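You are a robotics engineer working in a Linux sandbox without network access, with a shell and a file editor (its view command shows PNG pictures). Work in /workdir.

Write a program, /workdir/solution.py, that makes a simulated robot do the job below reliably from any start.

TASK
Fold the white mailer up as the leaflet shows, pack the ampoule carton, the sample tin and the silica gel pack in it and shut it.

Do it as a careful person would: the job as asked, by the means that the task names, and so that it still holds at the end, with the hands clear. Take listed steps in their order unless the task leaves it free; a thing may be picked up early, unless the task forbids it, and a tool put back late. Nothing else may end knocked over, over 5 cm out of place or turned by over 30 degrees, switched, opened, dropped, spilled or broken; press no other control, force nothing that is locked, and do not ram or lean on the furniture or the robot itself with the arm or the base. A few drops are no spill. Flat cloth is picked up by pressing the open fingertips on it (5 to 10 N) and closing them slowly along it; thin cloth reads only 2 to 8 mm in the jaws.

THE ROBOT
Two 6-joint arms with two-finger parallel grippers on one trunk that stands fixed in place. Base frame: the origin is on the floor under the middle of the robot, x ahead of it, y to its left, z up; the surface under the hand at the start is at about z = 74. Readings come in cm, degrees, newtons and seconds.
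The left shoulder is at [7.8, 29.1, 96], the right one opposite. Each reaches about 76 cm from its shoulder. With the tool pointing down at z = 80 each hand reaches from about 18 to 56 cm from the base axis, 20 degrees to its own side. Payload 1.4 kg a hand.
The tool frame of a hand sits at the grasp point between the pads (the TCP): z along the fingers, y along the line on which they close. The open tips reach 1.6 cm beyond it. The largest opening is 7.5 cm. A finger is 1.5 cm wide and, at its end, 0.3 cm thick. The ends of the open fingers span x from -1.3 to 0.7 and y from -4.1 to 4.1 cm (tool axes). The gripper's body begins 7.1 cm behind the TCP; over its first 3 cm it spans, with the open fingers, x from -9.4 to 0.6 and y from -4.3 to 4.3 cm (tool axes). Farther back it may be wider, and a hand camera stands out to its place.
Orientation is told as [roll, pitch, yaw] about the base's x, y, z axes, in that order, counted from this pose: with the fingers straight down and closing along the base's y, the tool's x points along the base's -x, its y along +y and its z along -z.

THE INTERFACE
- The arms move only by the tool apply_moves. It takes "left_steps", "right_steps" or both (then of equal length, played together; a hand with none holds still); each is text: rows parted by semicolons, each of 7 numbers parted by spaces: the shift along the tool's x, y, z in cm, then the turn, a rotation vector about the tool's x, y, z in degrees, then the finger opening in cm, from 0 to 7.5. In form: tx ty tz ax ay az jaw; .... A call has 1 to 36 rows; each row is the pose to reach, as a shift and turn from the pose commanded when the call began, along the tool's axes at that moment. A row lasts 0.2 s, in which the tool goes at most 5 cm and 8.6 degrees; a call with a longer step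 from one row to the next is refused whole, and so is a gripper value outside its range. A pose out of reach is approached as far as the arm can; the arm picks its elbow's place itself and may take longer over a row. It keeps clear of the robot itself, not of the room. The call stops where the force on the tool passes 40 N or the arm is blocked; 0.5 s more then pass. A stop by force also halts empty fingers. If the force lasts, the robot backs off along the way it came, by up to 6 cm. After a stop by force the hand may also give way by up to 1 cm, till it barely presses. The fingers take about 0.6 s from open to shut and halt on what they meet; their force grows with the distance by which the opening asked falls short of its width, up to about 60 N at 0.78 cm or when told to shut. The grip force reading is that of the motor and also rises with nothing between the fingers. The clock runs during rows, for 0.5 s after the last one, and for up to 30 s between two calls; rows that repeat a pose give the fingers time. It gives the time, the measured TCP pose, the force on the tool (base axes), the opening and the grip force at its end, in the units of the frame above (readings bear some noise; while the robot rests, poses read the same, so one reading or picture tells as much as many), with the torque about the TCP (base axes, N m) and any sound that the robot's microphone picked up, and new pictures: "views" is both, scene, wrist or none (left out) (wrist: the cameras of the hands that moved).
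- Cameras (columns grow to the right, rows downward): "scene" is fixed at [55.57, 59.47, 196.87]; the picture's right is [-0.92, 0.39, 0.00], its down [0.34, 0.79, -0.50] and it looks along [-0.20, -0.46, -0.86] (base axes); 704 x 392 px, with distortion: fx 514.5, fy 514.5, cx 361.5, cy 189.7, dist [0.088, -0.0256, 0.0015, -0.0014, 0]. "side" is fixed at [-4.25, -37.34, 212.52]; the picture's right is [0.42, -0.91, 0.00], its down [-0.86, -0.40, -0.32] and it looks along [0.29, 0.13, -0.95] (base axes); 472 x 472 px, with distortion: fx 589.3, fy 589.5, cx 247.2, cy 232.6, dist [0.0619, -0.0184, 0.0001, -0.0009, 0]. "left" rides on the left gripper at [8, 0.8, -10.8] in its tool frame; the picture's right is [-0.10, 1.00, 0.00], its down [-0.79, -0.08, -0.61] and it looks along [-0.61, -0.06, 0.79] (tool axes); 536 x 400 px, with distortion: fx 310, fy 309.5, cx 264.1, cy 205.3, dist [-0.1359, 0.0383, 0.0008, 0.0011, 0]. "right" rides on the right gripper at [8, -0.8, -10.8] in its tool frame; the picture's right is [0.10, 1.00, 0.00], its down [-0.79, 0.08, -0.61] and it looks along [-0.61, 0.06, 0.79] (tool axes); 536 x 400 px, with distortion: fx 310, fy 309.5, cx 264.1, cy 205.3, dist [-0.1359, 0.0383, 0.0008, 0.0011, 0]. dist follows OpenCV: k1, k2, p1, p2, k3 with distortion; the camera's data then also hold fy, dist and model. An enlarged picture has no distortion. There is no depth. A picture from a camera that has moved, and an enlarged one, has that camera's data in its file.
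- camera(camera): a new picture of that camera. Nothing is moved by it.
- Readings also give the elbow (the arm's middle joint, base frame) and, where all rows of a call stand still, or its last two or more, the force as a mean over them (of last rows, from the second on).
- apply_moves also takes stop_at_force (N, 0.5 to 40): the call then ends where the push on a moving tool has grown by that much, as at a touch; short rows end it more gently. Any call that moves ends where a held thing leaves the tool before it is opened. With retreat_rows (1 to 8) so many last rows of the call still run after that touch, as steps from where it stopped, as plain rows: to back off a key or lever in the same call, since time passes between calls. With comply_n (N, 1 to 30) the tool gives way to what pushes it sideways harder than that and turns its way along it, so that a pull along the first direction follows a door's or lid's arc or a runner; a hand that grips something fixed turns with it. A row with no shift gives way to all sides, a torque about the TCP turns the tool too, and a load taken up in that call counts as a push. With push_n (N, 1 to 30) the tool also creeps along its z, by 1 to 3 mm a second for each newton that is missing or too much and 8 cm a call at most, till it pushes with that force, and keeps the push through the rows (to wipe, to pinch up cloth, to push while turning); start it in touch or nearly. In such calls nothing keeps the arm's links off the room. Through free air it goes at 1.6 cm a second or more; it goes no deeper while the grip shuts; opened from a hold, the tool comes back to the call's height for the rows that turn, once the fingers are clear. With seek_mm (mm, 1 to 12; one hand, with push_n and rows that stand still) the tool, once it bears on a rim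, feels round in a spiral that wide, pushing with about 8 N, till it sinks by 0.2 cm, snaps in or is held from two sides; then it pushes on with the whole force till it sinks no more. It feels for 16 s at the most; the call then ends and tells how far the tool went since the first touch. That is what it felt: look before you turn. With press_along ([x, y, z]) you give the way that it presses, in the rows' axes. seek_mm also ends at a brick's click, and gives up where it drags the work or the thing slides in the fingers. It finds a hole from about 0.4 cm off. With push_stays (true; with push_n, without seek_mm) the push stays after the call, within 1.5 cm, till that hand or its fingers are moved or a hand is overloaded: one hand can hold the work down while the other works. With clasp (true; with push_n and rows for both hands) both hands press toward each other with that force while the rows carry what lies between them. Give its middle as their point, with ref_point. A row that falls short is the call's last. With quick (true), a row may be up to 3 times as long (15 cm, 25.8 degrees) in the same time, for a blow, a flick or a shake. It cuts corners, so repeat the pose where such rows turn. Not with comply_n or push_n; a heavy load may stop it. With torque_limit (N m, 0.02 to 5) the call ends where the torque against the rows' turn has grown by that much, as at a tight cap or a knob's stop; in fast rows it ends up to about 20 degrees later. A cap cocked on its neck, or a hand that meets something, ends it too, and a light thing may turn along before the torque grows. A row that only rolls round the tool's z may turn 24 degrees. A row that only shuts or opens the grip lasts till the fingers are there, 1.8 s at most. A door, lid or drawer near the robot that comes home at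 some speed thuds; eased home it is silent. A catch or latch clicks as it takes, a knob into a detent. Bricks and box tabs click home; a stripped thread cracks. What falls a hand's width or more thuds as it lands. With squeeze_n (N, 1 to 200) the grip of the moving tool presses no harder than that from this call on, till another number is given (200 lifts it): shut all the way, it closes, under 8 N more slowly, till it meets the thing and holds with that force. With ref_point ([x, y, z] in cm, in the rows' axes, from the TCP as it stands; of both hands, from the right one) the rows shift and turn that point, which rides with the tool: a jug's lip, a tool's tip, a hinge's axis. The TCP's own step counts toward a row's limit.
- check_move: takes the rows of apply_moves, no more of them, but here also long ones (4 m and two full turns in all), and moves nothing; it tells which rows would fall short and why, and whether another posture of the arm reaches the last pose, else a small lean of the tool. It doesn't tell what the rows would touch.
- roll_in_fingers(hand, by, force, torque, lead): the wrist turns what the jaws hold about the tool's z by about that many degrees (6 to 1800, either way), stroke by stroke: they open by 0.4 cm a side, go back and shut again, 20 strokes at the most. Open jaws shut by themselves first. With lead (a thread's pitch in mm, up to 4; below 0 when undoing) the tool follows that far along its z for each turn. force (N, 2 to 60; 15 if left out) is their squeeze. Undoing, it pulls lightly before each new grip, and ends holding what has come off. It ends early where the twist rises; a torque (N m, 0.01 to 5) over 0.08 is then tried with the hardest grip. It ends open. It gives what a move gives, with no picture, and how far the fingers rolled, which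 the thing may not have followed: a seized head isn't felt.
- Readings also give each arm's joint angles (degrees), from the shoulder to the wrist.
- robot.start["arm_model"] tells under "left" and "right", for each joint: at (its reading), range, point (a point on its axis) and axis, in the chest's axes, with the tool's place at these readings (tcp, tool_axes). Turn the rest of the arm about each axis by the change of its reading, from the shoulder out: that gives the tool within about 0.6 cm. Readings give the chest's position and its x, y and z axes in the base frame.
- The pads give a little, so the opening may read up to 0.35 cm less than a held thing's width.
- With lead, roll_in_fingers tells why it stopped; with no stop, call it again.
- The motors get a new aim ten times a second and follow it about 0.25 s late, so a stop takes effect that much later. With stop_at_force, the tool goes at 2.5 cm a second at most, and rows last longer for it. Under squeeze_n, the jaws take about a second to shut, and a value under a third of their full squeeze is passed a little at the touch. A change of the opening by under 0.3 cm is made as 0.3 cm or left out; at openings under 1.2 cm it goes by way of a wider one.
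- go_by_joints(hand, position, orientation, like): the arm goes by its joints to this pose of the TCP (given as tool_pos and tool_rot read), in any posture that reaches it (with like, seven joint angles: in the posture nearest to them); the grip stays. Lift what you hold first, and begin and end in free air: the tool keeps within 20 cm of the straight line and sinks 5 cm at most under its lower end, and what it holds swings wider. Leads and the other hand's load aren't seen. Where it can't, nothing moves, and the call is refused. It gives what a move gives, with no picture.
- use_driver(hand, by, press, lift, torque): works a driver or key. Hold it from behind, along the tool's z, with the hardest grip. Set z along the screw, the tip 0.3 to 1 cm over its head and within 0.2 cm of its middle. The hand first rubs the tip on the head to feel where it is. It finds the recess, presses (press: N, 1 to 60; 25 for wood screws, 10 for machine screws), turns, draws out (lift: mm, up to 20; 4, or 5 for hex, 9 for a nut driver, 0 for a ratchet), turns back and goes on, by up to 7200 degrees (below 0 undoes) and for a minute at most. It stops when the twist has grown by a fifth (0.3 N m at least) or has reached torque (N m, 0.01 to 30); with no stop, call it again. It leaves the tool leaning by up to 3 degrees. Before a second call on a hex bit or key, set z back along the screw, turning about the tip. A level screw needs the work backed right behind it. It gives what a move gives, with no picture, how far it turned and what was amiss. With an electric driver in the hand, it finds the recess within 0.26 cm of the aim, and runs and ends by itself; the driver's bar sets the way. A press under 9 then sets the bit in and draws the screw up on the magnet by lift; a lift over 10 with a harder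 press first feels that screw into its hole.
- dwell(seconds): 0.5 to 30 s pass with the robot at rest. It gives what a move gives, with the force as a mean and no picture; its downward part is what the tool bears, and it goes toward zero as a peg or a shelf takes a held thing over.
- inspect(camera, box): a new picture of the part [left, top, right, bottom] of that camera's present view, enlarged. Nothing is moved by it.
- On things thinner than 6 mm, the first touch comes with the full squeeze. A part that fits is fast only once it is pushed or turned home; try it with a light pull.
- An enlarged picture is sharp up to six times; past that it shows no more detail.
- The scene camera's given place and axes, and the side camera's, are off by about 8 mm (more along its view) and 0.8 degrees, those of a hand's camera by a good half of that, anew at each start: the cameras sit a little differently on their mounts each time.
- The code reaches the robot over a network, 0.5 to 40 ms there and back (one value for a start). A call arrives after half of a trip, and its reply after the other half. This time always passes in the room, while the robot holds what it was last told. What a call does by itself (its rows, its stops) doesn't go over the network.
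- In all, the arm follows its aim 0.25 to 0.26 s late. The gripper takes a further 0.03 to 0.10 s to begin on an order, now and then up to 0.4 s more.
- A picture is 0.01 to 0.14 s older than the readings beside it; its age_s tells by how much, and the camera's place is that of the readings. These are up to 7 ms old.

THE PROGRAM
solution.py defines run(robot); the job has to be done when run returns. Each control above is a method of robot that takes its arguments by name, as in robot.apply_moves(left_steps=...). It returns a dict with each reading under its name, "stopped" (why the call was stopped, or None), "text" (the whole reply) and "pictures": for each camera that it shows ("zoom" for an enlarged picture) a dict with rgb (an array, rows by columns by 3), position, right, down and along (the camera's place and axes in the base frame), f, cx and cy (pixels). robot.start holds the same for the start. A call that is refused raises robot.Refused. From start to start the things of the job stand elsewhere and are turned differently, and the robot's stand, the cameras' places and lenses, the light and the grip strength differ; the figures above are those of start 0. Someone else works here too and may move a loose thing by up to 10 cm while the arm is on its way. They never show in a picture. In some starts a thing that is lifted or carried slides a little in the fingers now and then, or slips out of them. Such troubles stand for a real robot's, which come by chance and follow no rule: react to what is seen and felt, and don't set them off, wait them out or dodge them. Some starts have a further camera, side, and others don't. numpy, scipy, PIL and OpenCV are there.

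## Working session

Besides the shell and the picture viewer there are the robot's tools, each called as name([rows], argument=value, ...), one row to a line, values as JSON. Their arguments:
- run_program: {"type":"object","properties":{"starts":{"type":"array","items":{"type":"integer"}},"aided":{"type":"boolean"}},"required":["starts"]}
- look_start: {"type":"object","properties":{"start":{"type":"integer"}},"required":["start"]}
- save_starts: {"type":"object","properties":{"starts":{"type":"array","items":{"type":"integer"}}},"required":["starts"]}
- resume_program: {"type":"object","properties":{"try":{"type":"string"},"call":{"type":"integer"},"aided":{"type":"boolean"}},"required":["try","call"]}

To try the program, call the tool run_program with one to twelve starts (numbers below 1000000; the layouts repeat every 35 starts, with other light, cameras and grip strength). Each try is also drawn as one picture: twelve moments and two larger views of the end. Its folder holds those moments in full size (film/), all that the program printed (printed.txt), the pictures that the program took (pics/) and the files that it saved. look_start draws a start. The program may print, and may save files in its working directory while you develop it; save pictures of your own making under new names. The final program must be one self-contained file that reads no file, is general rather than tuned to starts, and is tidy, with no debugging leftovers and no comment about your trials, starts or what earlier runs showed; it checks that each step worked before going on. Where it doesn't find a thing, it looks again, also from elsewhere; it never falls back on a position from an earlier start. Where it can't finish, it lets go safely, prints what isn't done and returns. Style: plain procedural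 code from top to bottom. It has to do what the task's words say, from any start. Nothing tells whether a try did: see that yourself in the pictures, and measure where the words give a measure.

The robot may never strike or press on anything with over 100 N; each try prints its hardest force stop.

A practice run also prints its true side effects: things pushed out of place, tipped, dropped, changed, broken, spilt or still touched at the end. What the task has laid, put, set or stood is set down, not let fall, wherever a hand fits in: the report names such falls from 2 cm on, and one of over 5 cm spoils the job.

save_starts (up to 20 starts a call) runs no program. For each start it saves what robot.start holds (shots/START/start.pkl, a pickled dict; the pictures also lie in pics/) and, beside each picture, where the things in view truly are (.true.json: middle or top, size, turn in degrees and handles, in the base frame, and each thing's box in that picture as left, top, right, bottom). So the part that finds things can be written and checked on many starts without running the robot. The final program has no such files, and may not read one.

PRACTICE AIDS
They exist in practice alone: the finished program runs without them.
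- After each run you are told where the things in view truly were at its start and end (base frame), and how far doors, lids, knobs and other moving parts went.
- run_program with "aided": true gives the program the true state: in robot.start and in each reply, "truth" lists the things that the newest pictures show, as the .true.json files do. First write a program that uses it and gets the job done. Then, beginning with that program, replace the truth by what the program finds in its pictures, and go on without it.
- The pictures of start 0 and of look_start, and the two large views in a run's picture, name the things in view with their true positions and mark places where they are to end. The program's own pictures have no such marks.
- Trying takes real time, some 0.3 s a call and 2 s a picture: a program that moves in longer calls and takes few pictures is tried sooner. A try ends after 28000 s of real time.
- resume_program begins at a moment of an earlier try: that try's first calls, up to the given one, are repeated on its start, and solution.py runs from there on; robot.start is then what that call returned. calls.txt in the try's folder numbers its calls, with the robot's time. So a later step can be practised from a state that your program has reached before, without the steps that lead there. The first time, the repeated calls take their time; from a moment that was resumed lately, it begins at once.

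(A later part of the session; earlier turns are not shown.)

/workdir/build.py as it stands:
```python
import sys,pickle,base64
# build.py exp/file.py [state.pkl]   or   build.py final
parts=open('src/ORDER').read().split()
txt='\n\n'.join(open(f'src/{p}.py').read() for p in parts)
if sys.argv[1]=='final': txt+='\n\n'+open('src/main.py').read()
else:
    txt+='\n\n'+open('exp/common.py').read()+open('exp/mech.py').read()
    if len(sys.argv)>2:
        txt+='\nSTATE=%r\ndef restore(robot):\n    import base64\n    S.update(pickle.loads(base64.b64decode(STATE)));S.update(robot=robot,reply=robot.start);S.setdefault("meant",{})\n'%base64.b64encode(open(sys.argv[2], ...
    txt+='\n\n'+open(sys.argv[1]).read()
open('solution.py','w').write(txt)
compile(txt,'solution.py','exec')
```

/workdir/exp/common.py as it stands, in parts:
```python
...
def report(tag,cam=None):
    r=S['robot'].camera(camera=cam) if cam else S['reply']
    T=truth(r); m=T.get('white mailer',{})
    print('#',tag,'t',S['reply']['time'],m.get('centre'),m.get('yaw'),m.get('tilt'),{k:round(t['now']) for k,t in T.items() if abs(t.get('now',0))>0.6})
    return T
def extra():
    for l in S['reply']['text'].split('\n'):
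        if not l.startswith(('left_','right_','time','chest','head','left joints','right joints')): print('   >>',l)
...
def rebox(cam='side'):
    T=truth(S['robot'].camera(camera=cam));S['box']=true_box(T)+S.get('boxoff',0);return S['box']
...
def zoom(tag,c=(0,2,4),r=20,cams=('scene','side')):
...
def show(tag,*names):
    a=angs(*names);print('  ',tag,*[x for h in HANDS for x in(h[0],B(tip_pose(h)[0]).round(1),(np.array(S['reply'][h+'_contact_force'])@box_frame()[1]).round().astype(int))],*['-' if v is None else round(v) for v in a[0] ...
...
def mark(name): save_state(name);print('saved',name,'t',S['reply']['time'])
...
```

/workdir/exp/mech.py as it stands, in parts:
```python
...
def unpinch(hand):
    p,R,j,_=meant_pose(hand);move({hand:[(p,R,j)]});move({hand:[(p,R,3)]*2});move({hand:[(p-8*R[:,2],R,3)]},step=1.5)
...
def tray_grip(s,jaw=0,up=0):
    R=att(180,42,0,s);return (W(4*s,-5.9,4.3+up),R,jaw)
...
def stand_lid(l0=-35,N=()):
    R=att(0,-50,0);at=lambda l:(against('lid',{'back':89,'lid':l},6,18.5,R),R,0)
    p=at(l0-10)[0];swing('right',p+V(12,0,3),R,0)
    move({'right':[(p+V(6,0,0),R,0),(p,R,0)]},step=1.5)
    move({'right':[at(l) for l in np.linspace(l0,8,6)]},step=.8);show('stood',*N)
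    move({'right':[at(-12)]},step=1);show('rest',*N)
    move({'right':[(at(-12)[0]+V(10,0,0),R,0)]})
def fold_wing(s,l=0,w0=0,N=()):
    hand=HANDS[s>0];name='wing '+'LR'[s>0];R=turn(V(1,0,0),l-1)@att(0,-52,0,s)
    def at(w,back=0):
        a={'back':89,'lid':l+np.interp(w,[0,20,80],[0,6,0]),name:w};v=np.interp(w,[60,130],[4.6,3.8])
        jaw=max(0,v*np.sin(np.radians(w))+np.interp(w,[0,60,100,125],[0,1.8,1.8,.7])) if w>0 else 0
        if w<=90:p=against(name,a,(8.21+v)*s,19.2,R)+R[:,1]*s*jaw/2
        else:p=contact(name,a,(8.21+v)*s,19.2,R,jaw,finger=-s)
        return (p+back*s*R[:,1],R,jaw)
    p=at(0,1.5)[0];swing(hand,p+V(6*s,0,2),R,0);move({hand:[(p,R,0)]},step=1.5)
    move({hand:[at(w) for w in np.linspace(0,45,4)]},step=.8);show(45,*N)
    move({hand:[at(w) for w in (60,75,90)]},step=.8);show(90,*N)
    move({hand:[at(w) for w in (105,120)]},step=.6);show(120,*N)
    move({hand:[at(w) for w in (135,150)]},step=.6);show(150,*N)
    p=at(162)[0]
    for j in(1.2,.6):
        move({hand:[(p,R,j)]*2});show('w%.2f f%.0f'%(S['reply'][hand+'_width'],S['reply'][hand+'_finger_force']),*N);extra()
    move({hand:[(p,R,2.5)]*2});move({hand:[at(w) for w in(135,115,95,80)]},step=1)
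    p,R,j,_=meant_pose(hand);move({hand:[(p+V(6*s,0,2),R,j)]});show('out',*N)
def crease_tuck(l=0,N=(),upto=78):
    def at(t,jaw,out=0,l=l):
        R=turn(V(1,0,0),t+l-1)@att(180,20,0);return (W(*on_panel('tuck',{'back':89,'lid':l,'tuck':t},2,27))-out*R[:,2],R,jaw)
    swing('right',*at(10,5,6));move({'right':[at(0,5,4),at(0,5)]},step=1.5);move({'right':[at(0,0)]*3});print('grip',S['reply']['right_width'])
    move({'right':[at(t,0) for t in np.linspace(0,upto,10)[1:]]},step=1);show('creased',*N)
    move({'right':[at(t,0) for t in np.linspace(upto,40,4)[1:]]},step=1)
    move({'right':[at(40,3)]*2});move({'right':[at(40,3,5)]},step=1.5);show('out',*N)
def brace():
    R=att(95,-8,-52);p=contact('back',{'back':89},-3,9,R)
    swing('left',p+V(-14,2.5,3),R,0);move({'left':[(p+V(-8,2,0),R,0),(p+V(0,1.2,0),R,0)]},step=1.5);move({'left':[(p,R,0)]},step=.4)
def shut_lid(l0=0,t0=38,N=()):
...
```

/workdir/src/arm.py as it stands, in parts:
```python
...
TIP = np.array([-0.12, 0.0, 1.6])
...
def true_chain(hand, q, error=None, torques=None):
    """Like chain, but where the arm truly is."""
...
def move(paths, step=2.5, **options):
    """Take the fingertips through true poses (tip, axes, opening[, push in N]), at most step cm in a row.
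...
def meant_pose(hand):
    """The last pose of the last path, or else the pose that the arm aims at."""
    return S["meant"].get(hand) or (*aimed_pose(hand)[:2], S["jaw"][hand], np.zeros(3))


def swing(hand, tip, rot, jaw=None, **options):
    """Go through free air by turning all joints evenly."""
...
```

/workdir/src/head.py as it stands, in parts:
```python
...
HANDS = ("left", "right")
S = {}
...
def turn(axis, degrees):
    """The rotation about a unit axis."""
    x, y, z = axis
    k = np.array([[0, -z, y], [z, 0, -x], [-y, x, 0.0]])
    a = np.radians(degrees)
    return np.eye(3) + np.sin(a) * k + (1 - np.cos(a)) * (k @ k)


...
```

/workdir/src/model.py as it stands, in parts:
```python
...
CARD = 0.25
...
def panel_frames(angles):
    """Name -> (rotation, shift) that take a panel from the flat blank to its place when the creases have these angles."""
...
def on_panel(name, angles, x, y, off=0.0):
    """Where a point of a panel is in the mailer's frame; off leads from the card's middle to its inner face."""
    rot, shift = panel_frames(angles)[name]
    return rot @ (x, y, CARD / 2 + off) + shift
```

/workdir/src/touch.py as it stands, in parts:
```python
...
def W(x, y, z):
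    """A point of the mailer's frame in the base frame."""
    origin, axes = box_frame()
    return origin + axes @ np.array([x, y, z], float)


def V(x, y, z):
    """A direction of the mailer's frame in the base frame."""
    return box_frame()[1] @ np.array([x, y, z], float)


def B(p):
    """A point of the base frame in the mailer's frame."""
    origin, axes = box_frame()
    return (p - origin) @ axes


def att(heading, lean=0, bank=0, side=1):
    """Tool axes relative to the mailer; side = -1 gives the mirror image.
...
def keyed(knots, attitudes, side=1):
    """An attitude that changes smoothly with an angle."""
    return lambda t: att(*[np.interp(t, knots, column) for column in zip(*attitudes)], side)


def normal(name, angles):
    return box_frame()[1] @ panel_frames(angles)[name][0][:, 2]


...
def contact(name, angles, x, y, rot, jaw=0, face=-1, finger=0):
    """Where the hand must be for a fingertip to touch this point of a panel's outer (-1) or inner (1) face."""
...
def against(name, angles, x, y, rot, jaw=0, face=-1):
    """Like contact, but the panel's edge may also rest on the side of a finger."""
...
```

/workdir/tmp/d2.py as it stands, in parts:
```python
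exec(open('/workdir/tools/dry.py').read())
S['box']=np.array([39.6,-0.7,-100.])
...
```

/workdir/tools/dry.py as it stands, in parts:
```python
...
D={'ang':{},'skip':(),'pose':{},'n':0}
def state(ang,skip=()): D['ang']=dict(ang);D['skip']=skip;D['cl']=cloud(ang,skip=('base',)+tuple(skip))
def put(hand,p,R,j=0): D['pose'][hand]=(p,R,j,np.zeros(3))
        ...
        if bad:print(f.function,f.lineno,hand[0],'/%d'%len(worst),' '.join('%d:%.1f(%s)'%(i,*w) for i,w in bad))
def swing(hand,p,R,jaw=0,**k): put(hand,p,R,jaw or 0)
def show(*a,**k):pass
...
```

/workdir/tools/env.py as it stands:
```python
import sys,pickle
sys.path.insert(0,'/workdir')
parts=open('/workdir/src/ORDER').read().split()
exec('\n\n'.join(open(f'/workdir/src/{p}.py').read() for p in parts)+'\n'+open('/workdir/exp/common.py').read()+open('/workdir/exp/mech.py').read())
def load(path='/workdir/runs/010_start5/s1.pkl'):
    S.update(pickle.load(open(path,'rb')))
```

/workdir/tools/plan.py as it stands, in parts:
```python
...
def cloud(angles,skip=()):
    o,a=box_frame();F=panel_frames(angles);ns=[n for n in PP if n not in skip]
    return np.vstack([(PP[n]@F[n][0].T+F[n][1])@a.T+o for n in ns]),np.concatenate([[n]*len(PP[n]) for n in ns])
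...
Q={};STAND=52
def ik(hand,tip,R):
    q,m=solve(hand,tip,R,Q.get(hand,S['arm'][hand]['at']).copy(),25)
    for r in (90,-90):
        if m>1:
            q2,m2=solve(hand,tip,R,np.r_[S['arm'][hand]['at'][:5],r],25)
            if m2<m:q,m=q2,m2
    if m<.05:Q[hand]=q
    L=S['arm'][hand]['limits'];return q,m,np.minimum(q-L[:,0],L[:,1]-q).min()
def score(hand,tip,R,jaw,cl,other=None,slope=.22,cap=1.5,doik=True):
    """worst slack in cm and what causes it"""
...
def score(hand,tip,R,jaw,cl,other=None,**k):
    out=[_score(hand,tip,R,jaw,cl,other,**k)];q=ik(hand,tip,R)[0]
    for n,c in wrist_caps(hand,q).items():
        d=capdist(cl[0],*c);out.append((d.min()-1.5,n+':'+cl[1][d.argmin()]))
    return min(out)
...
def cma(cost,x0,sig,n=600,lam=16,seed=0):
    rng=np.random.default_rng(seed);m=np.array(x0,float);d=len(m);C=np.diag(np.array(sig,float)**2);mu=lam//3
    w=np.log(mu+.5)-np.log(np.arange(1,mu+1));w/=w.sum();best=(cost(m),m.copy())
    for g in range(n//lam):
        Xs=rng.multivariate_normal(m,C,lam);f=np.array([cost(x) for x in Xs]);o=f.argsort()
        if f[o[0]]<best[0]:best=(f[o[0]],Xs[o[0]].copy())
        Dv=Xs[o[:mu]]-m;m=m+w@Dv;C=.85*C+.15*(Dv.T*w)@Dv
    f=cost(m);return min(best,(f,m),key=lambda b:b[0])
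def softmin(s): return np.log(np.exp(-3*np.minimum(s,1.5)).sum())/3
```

```bash
cd /workdir
cat > exp/l2.py <<'E'
@guarded
def run():
    N=('lid','tuck flap','right lid wing','left lid wing','front wall','back wall')
    swing('left',W(-22,4,14),att(90,10,-30),0);brace();show('brace',*N)
    unpinch('right');p,R,j,_=meant_pose('right');move({'right':[(p+V(0,-2,10),R,j)]})
    crease_tuck(-3,N=N);T=report('tuck','side');zoom('a',(0,3,8),18);rebox();mark('s18')
    if T['white mailer']['tilt']>5:return
    shut_lid(-3,N=N);report('shut','side');zoom('b',(0,3,8),18);mark('s19')
E
python3 build.py exp/l2.py runs/079_start5/s17.pkl
```

```text
(no output)
```

resume_program(try="runs/079_start5", call=335, aided=true)

```text
start 5: the program ran to its end; ended at 607 s after 35 calls; force stops 0; side effects: none; picture: runs/081_start5/film.png
truly, at the start (base frame, cm): white mailer middle [35.9, -1.4, 74.1], turned -77.0 degrees; ampoule carton middle [27.2, 26.9, 74.8], turned 8.0 degrees; white mailer inside top [36.3, -1.3, 74.3], turned -77.0 degrees; sample tin middle [35.2, 38.1, 74.8], turned -43.0 degrees; silica gel pack middle [27.6, -31.3, 74.8], turned 17.0 degrees; white mailer left inner wall middle [31.5, 17.9, 74.1], turned to 0.0 degrees (shut 90.0, open 0.0); white mailer left wall top middle [32.3, 14.4, 74.1], turned to 0.0 degrees (shut 90.0, open 0.0); white mailer front wall middle [27.0, -3.4, 74.1], turned to 0.0 degrees (shut 90.0, open 0.0); white mailer left back ear middle [42.1, 12.0, 74.1], turned to 0.0 degrees (shut 90.0, open 0.0); white mailer right front ear middle [29.7, -14.7, 74.1], turned to -0.0 degrees (shut 90.0, open 0.0); white mailer left outer wall middle [33.1, 10.9, 74.1], turned to -0.0 degrees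 (shut 90.0, open 0.0); white mailer left front ear middle [24.5, 8.0, 74.1], turned to -0.0 degrees (shut 90.0, open 0.0); white mailer right outer wall middle [38.7, -13.6, 74.1], turned to -0.0 degrees (shut 90.0, open 0.0); white mailer left lid wing middle [51.3, 13.0, 74.1], turned to 0.0 degrees (shut 90.0, open 0.0); white mailer right wall top middle [39.5, -17.1, 74.1], turned to 0.0 degrees (shut 90.0, open 0.0); white mailer back wall middle [44.8, 0.7, 74.1], turned to -0.0 degrees (shut 90.0, open 0.0)
truly, at the end (base frame, cm): white mailer middle [34.0, 1.3, 74.1], turned -87.0 degrees; ampoule carton middle [27.2, 26.9, 74.8], turned 8.0 degrees; sample tin middle [35.2, 38.1, 74.8], turned -43.0 degrees; silica gel pack middle [27.6, -31.3, 74.8], turned 17.0 degrees; white mailer back wall middle [39.8, 1.6, 77.4], turned to 91.2 degrees (shut 90.0, open 0.0); white mailer tuck flap middle [27.9, 0.9, 88.2], turned to 27.7 degrees (shut 90.0, open 0.0); white mailer lid middle [35.2, 1.3, 84.2], turned to 50.9 degrees (shut 90.0, open 0.0); white mailer left inner wall middle [33.5, 9.9, 77.5], turned to 96.5 degrees (shut 90.0, open 0.0); white mailer left outer wall middle [33.5, 10.6, 77.4], turned to 89.6 degrees (shut 90.0, open 0.0); white mailer left wall top middle [33.5, 10.3, 80.7], turned to 82.8 degrees (shut 90.0, open 0.0); white mailer left lid wing middle [33.2, 9.3, 82.3], turned to 92.4 degrees (shut 90.0, open 0.0); white mailer right lid wing middle [34.2, -6.8, 82.3], turned to 93.0 degrees (shut 90.0, open 0.0); white mailer left front ear middle [30.2, 10.1, 77.2], turned to 89.5 degrees (shut 90.0, open 0.0); white mailer right back ear middle [37.8, -7.5, 77.2], turned to 89.5 degrees (shut 90.0, open 0.0); white mailer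 front wall middle [28.2, 0.9, 77.4], turned to 90.5 degrees (shut 90.0, open 0.0); white mailer right inner wall middle [34.5, -7.4, 77.6], turned to 99.3 degrees (shut 90.0, open 0.0)
truly, parts that move: white mailer left inner wall turns from 90 (shut) to 0 (open) degrees: 0 at the start, 0 to 96.5 on the way, 96.5 at the end; white mailer left wall top turns from 90 (shut) to 0 (open) degrees: 0 at the start, 0 to 82.8 on the way, 82.8 at the end; white mailer front wall turns from 90 (shut) to 0 (open) degrees: 0 at the start, 0 to 90.6 on the way, 90.5 at the end; white mailer left back ear turns from 90 (shut) to 0 (open) degrees: 0 at the start, 0 to 0 on the way, 0 at the end; white mailer right front ear turns from 90 (shut) to 0 (open) degrees: -0 at the start, -0 to 89.5 on the way, 89.5 at the end; white mailer left outer wall turns from 90 (shut) to 0 (open) degrees: -0 at the start, -0 to 89.6 on the way, 89.6 at the end; white mailer left front ear turns from 90 (shut) to 0 (open) degrees: -0 at the start, -0 to 89.5 on the way, 89.5 at the end; white mailer right outer wall turns from 90 (shut) to 0 (open) degrees: -0 at the start, -0 to 89.7 on the way, 89.7 at the end
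   brace l [-2.9  7.2  3.1] [ 0  5 -1] r [ 4.2 -5.7  4.3] [ 2 -1 12] -3 - - 93 91 91 | 34.8 0.6 -92.0 
grip 0.22
   creased l [-2.9  6.9  3.1] [ 0  1 -1] r [ 2.   3.7 18.8] [ 0 -1  2] 3 76 93 92 91 90 | 34.2 1.0 -91.0 6
   out l [-2.9  6.8  3.1] [0 1 0] r [ 3.7  2.3 24.3] [ 0  1 -1] -5 37 93 92 91 90 | 34.4 1.0 -91.0 
# tuck t 580.5 [34.4, 1.0, 74.1] -91.0 0 {'back wall': 90, 'tuck flap': 37, 'left inner wall': 96, 'left outer wall': 90, 'left wall top': 83, 'lid': -5, 'left lid wing': 92, 'left front ear': 90, 'front wall': 91, 'right lid wing': 93, 'right back ear': 90}
saved s18 t 580.5
   (22, 85) l [-2.5  7.1  3.1] [0 0 0] r [-0.1 -1.8 16.8] [-1  1  1] 34 39 93 92 91 91 | 34.4 1.0 -91.0 
   (42, 92) l [-2.5  7.1  3.1] [ 1  0 -1] r [-0.1 -4.8 12.9] [-1 -1  3] 58 39 93 92 91 91 | 34.4 1.0 -91.0 
   (53, 113) l [-2.5  7.4  3.1] [ 0  2 -1] r [ 0.  -4.8 10.3] [ 0 -3  2] 72 39 93 92 91 91 | 34.8 1.2 -89.0 
   (67, 108) l [-2.5  7.4  3.1] [1 2 0] r [-0.1 -5.4  8.3] [ 1 -1  2] 82 38 93 92 91 91 | 34.9 1.2 -89.0 
   off l [-2.5  7.1  3.1] [-1  0  0] r [-0.1 -7.2 14.3] [ 0  1 -1] 51 37 93 92 91 91 | 34.6 1.3 -88.0 
   75 l [-2.6  7.2  3.1] [0 0 0] r [ 0.  -3.4  9.8] [0 0 3] 73 36 93 92 90 91 | 34.8 1.2 -85.0 
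   85 l [-2.6  7.2  3.1] [ 0  1 -1] r [ 0.  -3.8  7.9] [2 0 2] 84 36 93 92 90 91 | 34.8 1.2 -85.0 
   91 l [-2.6  7.2  3.1] [ 0  1 -1] r [ 0.1 -3.9  7.2] [ 3 -1  9] 87 30 93 92 90 91 | 34.8 1.2 -85.0 
   93 l [-2.6  7.2  3.1] [-1  2  0] r [ 0.1 -3.9  7. ] [ 1  1 18] 88 22 93 92 90 91 | 34.8 1.2 -85.0 
   shut l [-2.6  7.2  3.1] [0 0 0] r [ 0.  -3.1 15.3] [ 0 -1 -1] 51 28 93 92 - 91 | 34.0 1.3 -87.0 
# shut t 606.6 [34.0, 1.3, 74.1] -87.0 0 {'back wall': 91, 'tuck flap': 28, 'lid': 51, 'left inner wall': 96, 'left outer wall': 90, 'left wall top': 83, 'left lid wing': 92, 'right lid wing': 93, 'left front ear': 90, 'right back ear': 90, 'right wall top': 80}
saved s19 t 606.6
```

```bash
cd /workdir
cat > tmp/t1.py <<'E'
exec(open('/workdir/tools/plan.py').read())
S['box']=np.array([36.5,0,-90.])
ang={'front':89,'back':89,'lid':0,'wing L':93,'wing R':172,**{k+' '+s:90 for k in('front ear','back ear','wall','top','inner') for s in'LR'}}
Ro=att(0,-55,0);other=(W(4.6,5.7,11.3),Ro,.7)
print(score('right',*other,cloud({**ang,'tuck':145},skip=('lid','wing R','base'))),ik('right',other[0],Ro))
E=[0,20,45,70,95,120,135,150];KN=[0,60,105,150]
CL=[cloud({**ang,'tuck':e},skip=('base','tuck') if e<30 else ('base',)) for e in E]
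for K0 in([(90,0,50),(90,10,35),(90,30,25),(90,50,20)],[(10,-50,0),(20,-30,15),(60,10,30),(90,45,20)]):
  def ev(v):
    A=keyed(KN,v[:12].reshape(4,3),-1);o=[]
    for e,cl in zip(E,CL):
        R=A(e);a={**ang,'tuck':e};p=(against if e<30 else contact)('tuck',a,np.clip(v[12],-5,0),28.6,R)
        o.append(score('left',p,R,0,cl,other))
    return o
  cost=lambda v:softmin(np.array([e[0] for e in ev(v)]))+.002*np.abs(np.diff(v[:12].reshape(4,3),axis=0)).sum()
  f,v=cma(cost,np.r_[np.ravel(K0),-3],[10,6,6]*4+[1],640,lam=16)
  print('%.2f'%f,v[:12].reshape(4,3).round().astype(int).tolist(),v[12:].round(1),' '.join('%.1f(%s)'%e for e in ev(v)),flush=True)
E
time python3 tmp/t1.py; grep -n "4[89][0-9]\.[0-9] s" runs/079_start5/calls.txt | head -20 | cut -c1-100; grep saved runs/079_start5/printed.txt
```

```text
(np.float64(-1.1619322464431023), 'g-1:tuck') (array([ 12.51,  35.35, 113.97,  12.7 ,  36.83, 111.12]), 0.0, np.float64(6.879372871075887))
-0.77 [[66, 28, 29], [66, 29, 27], [68, 36, 27], [68, 42, 27]] [-2.5] 3.0(free) 3.0(free) 2.6(f-1:tuck) 2.9(f-1:tuck) 2.7(f-1:tuck) 2.8(f-1:tuck) 2.2(f-1:tuck) 1.8(f1:wing L)
-0.71 [[43, -2, 26], [45, -2, 27], [43, 10, 26], [51, 32, 24]] [-2.6] 3.0(free) 3.0(free) 2.8(f1:tuck) 2.8(f1:tuck) 2.1(f1:tuck) 2.1(f1:tuck) 1.9(f-1:tuck) 1.6(f-1:tuck)
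284:284 480.2 s apply_moves
285:285 480.9 s apply_moves
286:286 481.0 s camera
287:287 485.9 s apply_moves
288:288 488.4 s apply_moves
289:289 491.4 s apply_moves
290:290 492.8 s apply_moves
291:291 494.1 s apply_moves
292:292 494.1 s camera
293:293 495.1 s apply_moves
294:294 496.6 s apply_moves
295:295 498.4 s apply_moves
saved s15 t 480.9
saved s16 t 520.3
saved s17 t 552.4
real	0m54.498s
user	0m54.374s
sys	0m0.148s
```

```bash
cd /workdir && python3 - <<'E'
s=open('exp/mech.py').read()
s=s[:s.index('def fold_wing')]
s+='''def wing_pose(s,w,back=0):
    name='wing '+'LR'[s>0];R=att(3,-55,0,s)
    a={'back':90,'lid':np.interp(w,[0,20,80],[0,6,0])*(s>0)-1,name:w};v=np.interp(w,[60,130],[4.2,3.5]);y=np.interp(w,[100,162],[17.8,16.6])
    jaw=max(0,v*np.sin(np.radians(w))+np.interp(w,[0,60,100,125],[0,1.8,1.8,.7])) if w>0 else 0
    if w<=90:p=against(name,a,(8.21+v)*s,y,R)+R[:,1]*s*jaw/2
    else:p=contact(name,a,(8.21+v)*s,y,R,jaw,finger=-s)
    return (p+back*s*R[:,1],R,jaw)
def fold_wing(s,N=()):
    hand=HANDS[s>0];at=lambda w:wing_pose(s,w)
    p,R,_=wing_pose(s,0,1.5);swing(hand,p+V(6*s,0,2),R,0);move({hand:[(p,R,0)]},step=1.5)
    move({hand:[at(w) for w in np.linspace(0,90,7)]},step=.8);show(90,*N)
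    move({hand:[at(w) for w in (105,120,135,150,162)]},step=.6);show(150,*N)
    move({hand:[(at(162)[0],R,.6)]*2});show('w%.2f f%.0f'%(S['reply'][hand+'_width'],S['reply'][hand+'_finger_force']),*N)
def leave_wing(s,N=()):
    hand=HANDS[s>0];p,R,j,_=meant_pose(hand)
    move({hand:[(p,R,2)]*2});move({hand:[wing_pose(s,w) for w in(135,115,95,80)]},step=1)
    p,R,j,_=meant_pose(hand);move({hand:[(p+V(7*s,0,3),R,j)]});show('out',*N)
def fold_tuck(N=(),upto=145):
    A=keyed([0,60,150],[(66,12,28),(66,28,27),(68,42,27)],-1)
    def at(t,back=0):
        a={'back':90,'lid':-1,'tuck':t};return (against('tuck',a,-2.5,28.2,A(t))-back*normal('tuck',a),A(t),0)
    p,R,_=at(0,1.5);swing('left',p+V(-10,0,2),R,0);move({'left':[(p+V(-4,0,2),R,0),(p,R,0)]},step=1.5)
    move({'left':[at(t) for t in np.linspace(0,60,5)]},step=.8);show(60,*N)
    move({'left':[at(t) for t in np.linspace(75,120,4)]},step=.8);show(120,*N)
    move({'left':[at(t) for t in (135,upto,upto)]},step=.6);show(upto,*N)
    move({'left':[at(t) for t in np.linspace(upto,55,5)[1:]]},step=1.2)
    p,R,_=at(55);move({'left':[(p+V(-8,0,3),R,0)]});show('out',*N)
def astride(l,t,lid_at,tuck_at,s=1):
    a={'back':90,'lid':l,'tuck':t};pa=on_panel('lid',a,0,23.84-lid_at,-CARD/2);pb=on_panel('tuck',a,0,23.84+tuck_at,-CARD/2);d=pa-pb
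    R=turn(V(1,0,0),np.degrees(np.arctan2(d[2],d[1])))@att(180,20,0,s);return (W(*(pa+pb)/2),R,np.linalg.norm(d))
def shut_lid(t0=72,N=()):
    def say(tag):show('%s w%.2f f%.0f'%(tag,S['reply']['right_width'],S['reply']['right_finger_force']),*N);extra()
    p,R,j=astride(0,t0,2.5,4);swing('right',p-6*R[:,2],R,7);move({'right':[(p,R,7)]},step=1.2);say('on')
    for L in([(0,t0,2.5,4),(10,t0+10,2.5,4),(22,95,2.5,4)],[(35,105,2.5,4),(48,112,2.5,3.5)],[(55,112,2.5,3.5),(62,112,2.5,3.2)],[(68,108,2.5,2.6)]):
        move({'right':[astride(*k) for k in L]},step=.6);say(L[-1][:2])
    p,R,j,_=meant_pose('right')
    def at(l,f=0):
        return (contact('lid',{'back':90,'lid':l},0,21.6,R,6,finger=-1),R,6,-f*Z)
    move({'right':[at(68)]},step=.5);say('open')
    for l,f in((78,2),(86,4),(91,6),(92,10)):
        move({'right':[at(l,f)]},step=.4);say(l)
    move({'right':[at(85),at(70),(at(70)[0]-7*R[:,2],R,6)]},step=1);show('shut',*N)
'''
open('exp/mech.py','w').write(s)
E
cat > tmp/d3.py <<'E'
exec(open('/workdir/tools/dry.py').read())
import sys
S['box']=np.array([float(sys.argv[1]),0,float(sys.argv[2])]);S['reply'].update(left_finger_force=0,right_finger_force=0)
ang={'front':89,'back':89,'lid':0,'wing L':26,**{k+' '+s:90 for k in('front ear','back ear','wall','top','inner') for s in'LR'}}
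put('left',*tray_grip(-1));put('right',W(22,0,12),att(90,10,20))
state(ang,('wing R','lid'));fold_wing(1);ang['wing R']=172
state(ang,('wing L','lid'));fold_wing(-1);leave_wing(-1);ang['wing L']=90
state(ang,('tuck',));fold_tuck();ang['tuck']=72
state(ang,('wing R','lid'));leave_wing(1)
put('left',W(-22,0,12),att(90,10,-20))
state(ang,('lid','tuck','wing R','wing L'));shut_lid()
for k in [(0,72,2.5,4),(22,95,2.5,4),(48,112,2.5,3.5),(68,108,2.5,2.6)]:
    p,R,j=astride(*k);print(B(p),B(p+R[:,2])-B(p),j,ik('right',p,R))
print(R[:,1]@V(0,1,0))
E
python3 tmp/d3.py 36 -90
```

```text
shut_lid 898 r /1 0:-7.5(ik)
shut_lid 900 r /3 0:-6.0(ik) 1:-4.9(ik) 2:-1.4(ik)
shut_lid 906 r /1 0:-0.3(shelf)
shut_lid 906 r /1 0:-0.3(shelf)
[ 0.    4.08 17.49] [-0.34 -0.66 -0.67] 5.4769882184832515 (array([ 28.83,  54.02,  42.8 ,  86.  ,  47.77, -46.8 ]), np.float64(1.5428495166814147), np.float64(2.0))
[ 0.    0.33 15.24] [-0.34 -0.11 -0.93] 4.7074064139828415 (array([ 40.5 ,  33.55,  76.29,  61.06,  70.49, -46.87]), 0.0, np.float64(26.944039058721728))
[-0.   -2.29 11.87] [-0.34  0.43 -0.84] 3.6576108121444464 (array([ 55.32,  13.48, 120.79,  12.59,  99.06, -42.17]), 0.0, np.float64(54.20901742693587))
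[ 0.   -3.68  9.21] [-0.34  0.52 -0.78] 3.2009815545354545 (array([ 59.97,  15.06, 129.8 ,  -1.21, 106.1 , -41.26]), 0.0, np.float64(45.198085866283975))
-0.834384001628141
```

```bash
cd /workdir && python3 - <<'E'
s=open('exp/mech.py').read()
s=s[:s.index('def astride')]
s+='''def astride(l,t,v,wider=0):
    a={'back':90,'lid':l,'tuck':t};tilt=np.interp(l,[15,50],[4,28]);e=turn(X,tilt)@Y;n=panel_frames(a)['lid'][0][:,2]
    b=on_panel('tuck',a,0,23.84+v,-CARD/2);corner=on_panel('lid',a,0,23.84,-CARD/2)
    jaw=max((corner-b)@e,(corner-b)@n/(e@n))+wider
    return (W(*(b+e*jaw/2)),turn(V(1,0,0),tilt)@att(180,12,0),jaw)
def shut_lid(t0=72,N=()):
    def say(tag):show('%s w%.2f f%.0f'%(tag,S['reply']['right_width'],S['reply']['right_finger_force']),*N);extra()
    p,R,j=astride(0,t0,4,1.5);swing('right',p+5*Z,R,j);move({'right':[(p+Z,R,j),astride(0,100,4,1.5)]},step=1);say('on')
    for L in([(0,112,4),(10,112,4),(22,112,4)],[(35,112,4),(48,112,3.5)],[(55,112,3.5),(62,112,3.2)],[(68,108,2.6)]):
        move({'right':[astride(*k) for k in L]},step=.6);say(L[-1][:2])
    p,R,j,_=meant_pose('right')
    def at(l,f=0):
        return (contact('lid',{'back':90,'lid':l},0,21.6,R,6,finger=-1),R,6,-f*Z)
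    move({'right':[at(68)]},step=.5);say('open')
    for l,f in((78,2),(86,4),(91,6),(92,10)):
        move({'right':[at(l,f)]},step=.4);say(l)
    move({'right':[at(85),at(70),(at(70)[0]+7*Z,R,6)]},step=1);show('shut',*N)
'''
open('exp/mech.py','w').write(s)
s=open('tmp/d3.py').read();s=s[:s.index('for k in [')]+'''for k in [(0,72,4),(0,112,4),(22,112,4),(48,112,3.5),(68,108,2.6)]:
    p,R,j=astride(*k);print(B(p),B(p+R[:,2])-B(p),j,ik('right',p,R))
'''
open('tmp/d3.py','w').write(s)
E
python3 tmp/d3.py 36 -90
cat > exp/l3.py <<'E'
@guarded
def run():
    N=('lid','tuck flap','right lid wing','left lid wing','front wall','back wall')
    stand_lid(N=N);fold_wing(1,N=N)
    unpinch('left');move({'left':[(W(-20,-4,13),*meant_pose('left')[1:3])]});report('R holds','side')
    fold_wing(-1,N=N);leave_wing(-1,N);mark('s16')
    fold_tuck(N);leave_wing(1,N);report('tuck','side');zoom('a',(0,3,8),18);b=S['box'].copy();print(rebox()-b);swing('left',W(-22,0,16),att(90,10,-20),0);mark('s17')
    shut_lid(N=N);report('shut','side');zoom('b',(0,3,8),18);mark('s18')
E
python3 build.py exp/l3.py runs/079_start5/s15.pkl
```

```text
shut_lid 900 r /2 0:-1.0(ik)
[ 0.    4.08 19.56] [-0.21  0.07 -0.98] 3.9000993869720992 (array([ 42.87,  37.56,  59.63,  70.84,  83.9 , -46.97]), 0.0, np.float64(17.15828766730894))
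[-0.    4.12 16.82] [-0.21  0.07 -0.98] 3.9675486957599593 (array([ 42.83,  37.28,  66.3 ,  64.47,  83.9 , -47.01]), 0.0, np.float64(23.53294004362921))
[ 0.    0.62 14.85] [-0.21  0.15 -0.97] 3.9858723632898023 (array([ 47.63,  28.04,  86.05,  50.28,  88.3 , -43.1 ]), 0.0, np.float64(37.71539752943317))
[ 0.   -2.28 11.86] [-0.21  0.44 -0.87] 3.669277449687485 (array([ 57.56,  18.65, 112.28,  22.94, 104.99, -38.66]), 0.0, np.float64(62.72386770648134))
[ 0.   -3.49  9.13] [-0.21  0.46 -0.86] 3.441541924030118 (array([ 59.78,  20.37, 117.68,  15.55, 107.  , -37.1 ]), 0.0, np.float64(57.321075772956064))
```

resume_program(try="runs/079_start5", call=285, aided=true)

```text
start 5: the program ran to its end; ended at 573 s after 55 calls; force stops 0; side effects: none; picture: runs/082_start5/film.png
truly, at the start (base frame, cm): white mailer middle [35.9, -1.4, 74.1], turned -77.0 degrees; ampoule carton middle [27.2, 26.9, 74.8], turned 8.0 degrees; white mailer inside top [36.3, -1.3, 74.3], turned -77.0 degrees; sample tin middle [35.2, 38.1, 74.8], turned -43.0 degrees; silica gel pack middle [27.6, -31.3, 74.8], turned 17.0 degrees; white mailer left inner wall middle [31.5, 17.9, 74.1], turned to 0.0 degrees (shut 90.0, open 0.0); white mailer left wall top middle [32.3, 14.4, 74.1], turned to 0.0 degrees (shut 90.0, open 0.0); white mailer front wall middle [27.0, -3.4, 74.1], turned to 0.0 degrees (shut 90.0, open 0.0); white mailer left back ear middle [42.1, 12.0, 74.1], turned to 0.0 degrees (shut 90.0, open 0.0); white mailer right front ear middle [29.7, -14.7, 74.1], turned to -0.0 degrees (shut 90.0, open 0.0); white mailer left outer wall middle [33.1, 10.9, 74.1], turned to -0.0 degrees (shut 90.0, open 0.0); white mailer left front ear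 middle [24.5, 8.0, 74.1], turned to -0.0 degrees (shut 90.0, open 0.0); white mailer right outer wall middle [38.7, -13.6, 74.1], turned to -0.0 degrees (shut 90.0, open 0.0); white mailer left lid wing middle [51.3, 13.0, 74.1], turned to 0.0 degrees (shut 90.0, open 0.0); white mailer right wall top middle [39.5, -17.1, 74.1], turned to 0.0 degrees (shut 90.0, open 0.0); white mailer back wall middle [44.8, 0.7, 74.1], turned to -0.0 degrees (shut 90.0, open 0.0)
truly, at the end (base frame, cm): white mailer middle [33.3, 6.4, 74.1], turned -95.0 degrees; ampoule carton middle [27.2, 26.9, 74.8], turned 8.0 degrees; sample tin middle [35.2, 38.1, 74.8], turned -43.0 degrees; silica gel pack middle [27.6, -31.3, 74.8], turned 17.0 degrees; white mailer tuck flap middle [28.1, 6.9, 90.0], turned to -3.4 degrees (shut 90.0, open 0.0); white mailer right lid wing middle [32.4, -1.2, 82.6], turned to 103.0 degrees (shut 90.0, open 0.0); white mailer lid middle [34.6, 6.3, 84.3], turned to 49.0 degrees (shut 90.0, open 0.0); white mailer right wall top middle [32.5, -2.5, 80.7], turned to 79.2 degrees (shut 90.0, open 0.0); white mailer left lid wing middle [33.8, 14.6, 82.5], turned to 90.4 degrees (shut 90.0, open 0.0); white mailer left wall top middle [34.1, 15.4, 80.7], turned to 82.6 degrees (shut 90.0, open 0.0); white mailer right inner wall middle [32.5, -2.2, 77.6], turned to 100.1 degrees (shut 90.0, open 0.0); white mailer right outer wall middle [32.4, -2.9, 77.4], turned to 89.7 degrees (shut 90.0, open 0.0); white mailer front wall middle [27.4, 7.0, 77.4], turned to 90.5 degrees (shut 90.0, open 0.0); white mailer left outer wall middle [34.1, 15.8, 77.4], turned to 89.6 degrees (shut 90.0, open 0.0); white mailer left front ear middle [30.9, 15.7, 77.2],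 turned to 89.5 degrees (shut 90.0, open 0.0); white mailer left inner wall middle [34.1, 15.1, 77.5], turned to 96.7 degrees (shut 90.0, open 0.0)
truly, parts that move: white mailer left inner wall turns from 90 (shut) to 0 (open) degrees: 0 at the start, 0 to 97.5 on the way, 96.7 at the end; white mailer left wall top turns from 90 (shut) to 0 (open) degrees: 0 at the start, 0 to 82.6 on the way, 82.6 at the end; white mailer front wall turns from 90 (shut) to 0 (open) degrees: 0 at the start, 0 to 91.2 on the way, 90.5 at the end; white mailer left back ear turns from 90 (shut) to 0 (open) degrees: 0 at the start, 0 to 89.5 on the way, 89.5 at the end; white mailer right front ear turns from 90 (shut) to 0 (open) degrees: -0 at the start, -0 to -0 on the way, -0 at the end; white mailer left outer wall turns from 90 (shut) to 0 (open) degrees: -0 at the start, -0 to 89.6 on the way, 89.6 at the end; white mailer left front ear turns from 90 (shut) to 0 (open) degrees: -0 at the start, -0 to 89.5 on the way, 89.5 at the end; white mailer right outer wall turns from 90 (shut) to 0 (open) degrees: -0 at the start, -0 to 89.7 on the way, 89.7 at the end
-86.0 
   out l [-16.1   4.9  15.1] [ 1 -1  1] r [ 4.9  5.5 10.9] [ 2 -1  1] -2 -1 172 91 - 91 | 34.0 1.2 -88.0 
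saved s16 t 526.0
   60 l [-2.5  4.1 22.1] [-2  2  8] r [ 4.9  5.3 10.8] [ 1 -2  1] 8 14 172 91 91 91 | 34.1 1.0 -84.0 1
   120 l [-1.2  4.1 18.6] [-1  0  9] r [ 4.9  5.4 10.7] [ 1 -2  1] 8 52 172 91 91 91 | 34.4 1.0 -85.0 
   145 l [-1.   5.5 17.8] [-4 -3 16] r [ 4.9  5.7 10.7] [1 1 0] 11 60 172 91 91 91 | 34.4 1.0 -85.0 3
   out l [-10.4   3.1  24.5] [2 2 0] r [ 4.7  5.3 10.9] [-1 -1  1] 0 28 172 91 91 91 | 33.7 1.4 -86.0 
   out l [-10.4   3.1  24.5] [1 0 0] r [16.2  5.  15.1] [-1 -2  0] -3 28 104 91 - 91 | 34.4 1.8 -85.0 
# tuck t 546.2 [34.4, 1.8, 74.1] -85.0 0 {'tuck flap': 28, 'right lid wing': 104, 'left lid wing': 91, 'right wall top': 79, 'right outer wall': 90, 'right inner wall': 100, 'lid': -3, 'left wall top': 82, 'left inner wall': 97, 'left outer wall': 90, 'back wall': 91}
[0.1  1.1  2.24]
saved s17 t 548.2
   on w5.64 f0 l [-22.   -0.   16.2] [ 0 -1  0] r [ 0.1  4.8 17.7] [-1  3  0] -3 28 103 90 - 91 | 32.8 6.4 -80.0 
   (22, 112) w3.94 f0 l [-22.   -0.   16.2] [0 0 1] r [ 0.   1.1 15.2] [-2  3  5] 6 28 103 90 91 91 | 31.8 6.3 -84.0 
   (48, 112) w3.69 f1 l [-22.   -0.   16.1] [ 0 -1  1] r [-0.1 -1.1 13.1] [ 1 -1  9] 42 24 103 90 91 91 | 32.0 6.6 -85.0 11
   (62, 112) w3.72 f3 l [-22.   -0.   16.1] [ 1 -1 -1] r [-0.2 -1.9 10.8] [0 0 4] 58 6 103 90 90 90 | 34.0 6.9 -87.0 5
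   (68, 108) w3.47 f2 l [-22.   -0.   16.1] [0 0 0] r [-0.4 -2.7  9.9] [-1  2  2] 61 -11 103 90 90 91 | 34.9 6.9 -89.0 
   open w6.01 f1 l [-22.   -0.   16.1] [1 0 0] r [-0.3 -4.8  9.2] [-2  2  1] 62 -3 103 90 90 91 | 33.8 6.6 -92.0 
   78 w6.01 f1 l [-22.   -0.   16.1] [0 1 1] r [-0.3 -5.5  7.7] [0 1 4] 72 -5 103 90 90 91 | 33.8 6.6 -92.0 
   86 w6.04 f2 l [-22.   -0.   16.1] [0 0 0] r [-0.3 -5.7  6.4] [ 0 -1  5] 81 -18 103 90 90 91 | 33.8 6.6 -92.0 
   91 w6.04 f2 l [-22.   -0.   16.1] [ 1  1 -1] r [-0.3 -5.8  5.5] [1 0 5] 88 -27 103 90 90 91 | 33.8 6.6 -92.0 
   92 w6.08 f3 l [-22.   -0.   16.1] [ 0 -1  0] r [-0.3 -5.8  5.3] [ 1 -1  9] 88 -28 103 90 90 91 | 33.8 6.6 -92.0 
   shut l [-22.   -0.   16.1] [1 0 0] r [-0.  -5.4 15.5] [ 0  0 -2] 49 -3 103 90 90 - | 33.3 6.4 -95.0 
# shut t 572.4 [33.3, 6.4, 74.1] -95.0 0 {'tuck flap': -3, 'right lid wing': 103, 'lid': 49, 'right wall top': 79, 'left lid wing': 90, 'left wall top': 83, 'right inner wall': 100, 'right outer wall': 90, 'front wall': 90, 'left outer wall': 90, 'left front ear': 90}
saved s18 t 572.4
```

```bash
cd /workdir
python3 - <<'E'
s=open('tools/dry.py').read()
s=s.replace("def swing(hand,p,R,jaw=0,**k): put(hand,p,R,jaw or 0)","""def swing(hand,p,R,jaw=None,**k):
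    import inspect
    last=D['pose'].get(hand);jaw=(last[2] if last else 0) if jaw is None else jaw
    if last is not None:
        q0=ik(hand,last[0],last[1])[0];q1,m,_=ik(hand,np.asarray(p,float),R);w=[];other=D['pose'].get(HANDS[hand=='left']);n=int(np.abs(q1-q0).max()/6)+2
        for t in np.arange(1,n+1)/n:
            q=q0+t*(q1-q0);Q[hand]=q;tp,tr=true_chain(hand,q)[:2]
            w.append((*score(hand,tp+tr@TIP,tr,jaw,D['all'],other and other[:3],slope=9,cap=2),round(t,2)))
            c=D['all'];d=np.linalg.norm(c[0]-tp-tr@TIP,axis=1);w.append((d.min()-2.5,'tip:'+c[1][d.argmin()],round(t,2)))
        f=inspect.stack()[1];b=min(w)
        if b[0]<D.get('thr',.3) or m>.1:print(f.function,f.lineno,hand[0],'SWING %.1f(%s)@%s miss %.1f'%(*b,m))
    put(hand,p,R,jaw)""").replace("D['cl']=cloud(ang,skip=('base',)+tuple(skip))","D['cl']=cloud(ang,skip=('base',)+tuple(skip));D['all']=cloud(ang)")
open('tools/dry.py','w').write(s)
s=open('exp/mech.py').read()
s=s.replace("move({hand:[(at(162)[0],R,.6)]*2})","move({hand:[(at(162)[0],R,.3)]*2})")
s=s[:s.index('def fold_tuck')]
s+='''def fold_tuck(N=(),upto=145):
    A=keyed([0,30,70,110,150],[(90,-5,50),(90,-3,47),(85,18,35),(72,35,28),(68,42,27)],-1)
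    def at(t,back=0,f=0):
        a={'back':90,'lid':-1+f*np.interp(t,[0,90],[1,0]),'tuck':t};return (contact('tuck',a,-2.5,28.2,A(t))-back*normal('tuck',a),A(t),0,f*normal('tuck',a))
    p,R=at(0,1.5)[:2];swing('left',p+V(-13,0,2),R,0);move({'left':[(p+V(-6,0,1),R,0),(p,R,0)]},step=1.5)
    move({'left':[at(0),at(15,0,4),at(30,0,5)]},step=.6);show(30,*N)
    move({'left':[at(t,0,5) for t in (45,60)]},step=.6);show(60,*N)
    move({'left':[at(t,0,5) for t in np.linspace(75,120,4)]},step=.6);show(120,*N)
    move({'left':[at(t,0,5) for t in (135,upto,upto)]},step=.6);show(upto,*N)
    move({'left':[at(t) for t in np.linspace(upto,55,5)[1:]]},step=1.2)
    p,R=at(55)[:2];move({'left':[(p+V(-1,0,3),R,0)]});show('out',*N)
def astride(l,t,v,wider=0):
    a={'back':90,'lid':l,'tuck':t};tilt=np.interp(l,[15,50],[4,28]);e=turn(X,tilt)@Y;n=panel_frames(a)['lid'][0][:,2]
    b=on_panel('tuck',a,0,23.84+v,-CARD/2);corner=on_panel('lid',a,0,23.84,-CARD/2)
    jaw=max((corner-b)@e,(corner-b)@n/(e@n))+wider
    return (W(*(b+e*jaw/2)),turn(V(1,0,0),tilt)@att(180,12,0,-1),jaw)
def shut_lid(t0=72,N=()):
    hand='left'
    def say(tag):show('%s w%.2f f%.0f'%(tag,S['reply'][hand+'_width'],S['reply'][hand+'_finger_force']),*N);extra()
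    p,R,j=astride(0,t0,4,1.5);swing(hand,p+4*Z,R,j);move({hand:[(p+Z,R,j),astride(0,100,4,1.5)]},step=1);say('on')
    for L in([(0,112,4),(10,112,4),(22,112,4)],[(35,112,4),(48,112,3.5)],[(55,112,3.5),(62,112,3.2)],[(68,108,2.6)]):
        move({hand:[astride(*k) for k in L]},step=.6);say(L[-1][:2])
    p,R,j,_=meant_pose(hand)
    def at(l,f=0):
        return (contact('lid',{'back':90,'lid':l},0,21.6,R,6,finger=1),R,6,-f*Z)
    move({hand:[at(68)]},step=.5);say('open')
    for l,f in((78,2),(86,4),(91,6),(92,10)):
        move({hand:[at(l,f)]},step=.4);say(l)
    move({hand:[at(85),at(70),(at(70)[0]+7*Z,R,6)]},step=1);show('shut',*N)
'''
open('exp/mech.py','w').write(s)
E
cat > tmp/d3.py <<'E'
exec(open('/workdir/tools/dry.py').read())
import sys
S['box']=np.array([float(sys.argv[1]),0,float(sys.argv[2])]);S['reply'].update(left_finger_force=0,right_finger_force=0)
ang={'front':89,'back':89,'lid':0,'wing L':26,**{k+' '+s:90 for k in('front ear','back ear','wall','top','inner') for s in'LR'}}
put('left',*tray_grip(-1));put('right',W(16,9,12),att(0,-50,0))
state(ang,('wing R','lid'));fold_wing(1);ang['wing R']=172
put('left',W(-20,-4,13),tray_grip(-1)[1],3)
state(ang,('wing L','lid'));fold_wing(-1);leave_wing(-1);ang['wing L']=90
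state(ang,('tuck',));fold_tuck();ang['tuck']=72
state(ang,('wing R','lid'));leave_wing(1);ang['wing R']=100
state(ang,('lid','tuck','wing R','wing L'));shut_lid()
print(astride(0,100,4)[1][:,1]@V(0,1,0))
E
python3 tmp/d3.py 36 -90;grep -n " 52[56]\.[0-9] s" runs/082_start5/calls.txt | cut -c1-60
```

```text
fold_wing 875 r SWING 0.3(f1:wing R)@0.5 miss 0.0
fold_tuck 887 l SWING -1.3(ik)@1.0 miss 0.0
fold_tuck 887 l /2 0:-1.0(ik)
shut_lid 902 l SWING -1.0(ik)@1.0 miss 0.0
shut_lid 902 l /2 0:-0.4(ik)
0.9975640502598242
308:308 526.0 s apply_moves
```

```bash
cd /workdir && sed -i "s/swing('left',p+V(-13,0,2),R,0);move({'left':\[(p+V(-6,0,1),R,0),(p,R,0)\]},step=1.5)/swing('left',p+V(-10,-.5,-2),R,0);move({'left':[(p+V(-6,0,0),R,0),(p,R,0)]},step=1.5)/" exp/mech.py && python3 tmp/d3.py 36 -90
cat > exp/l4.py <<'E'
@guarded
def run():
    N=('lid','tuck flap','right lid wing','left lid wing','front wall','back wall')
    p,R,j,_=meant_pose('right');move({'right':[(p,R,.3)]*2});print(S['reply']['right_finger_force'])
    fold_tuck(N);leave_wing(1,N);report('tuck','side');zoom('a',(0,3,8),18);b=S['box'].copy();print(rebox()-b);mark('s17')
    shut_lid(N=N);report('shut','side');zoom('b',(0,3,8),18);mark('s18')
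E
python3 build.py exp/l4.py runs/082_start5/s16.pkl
```

```text
fold_wing 875 r SWING 0.3(f1:wing R)@0.5 miss 0.0
shut_lid 902 l SWING -1.0(ik)@1.0 miss 0.0
shut_lid 902 l /2 0:-0.4(ik)
0.9975640502598242
```

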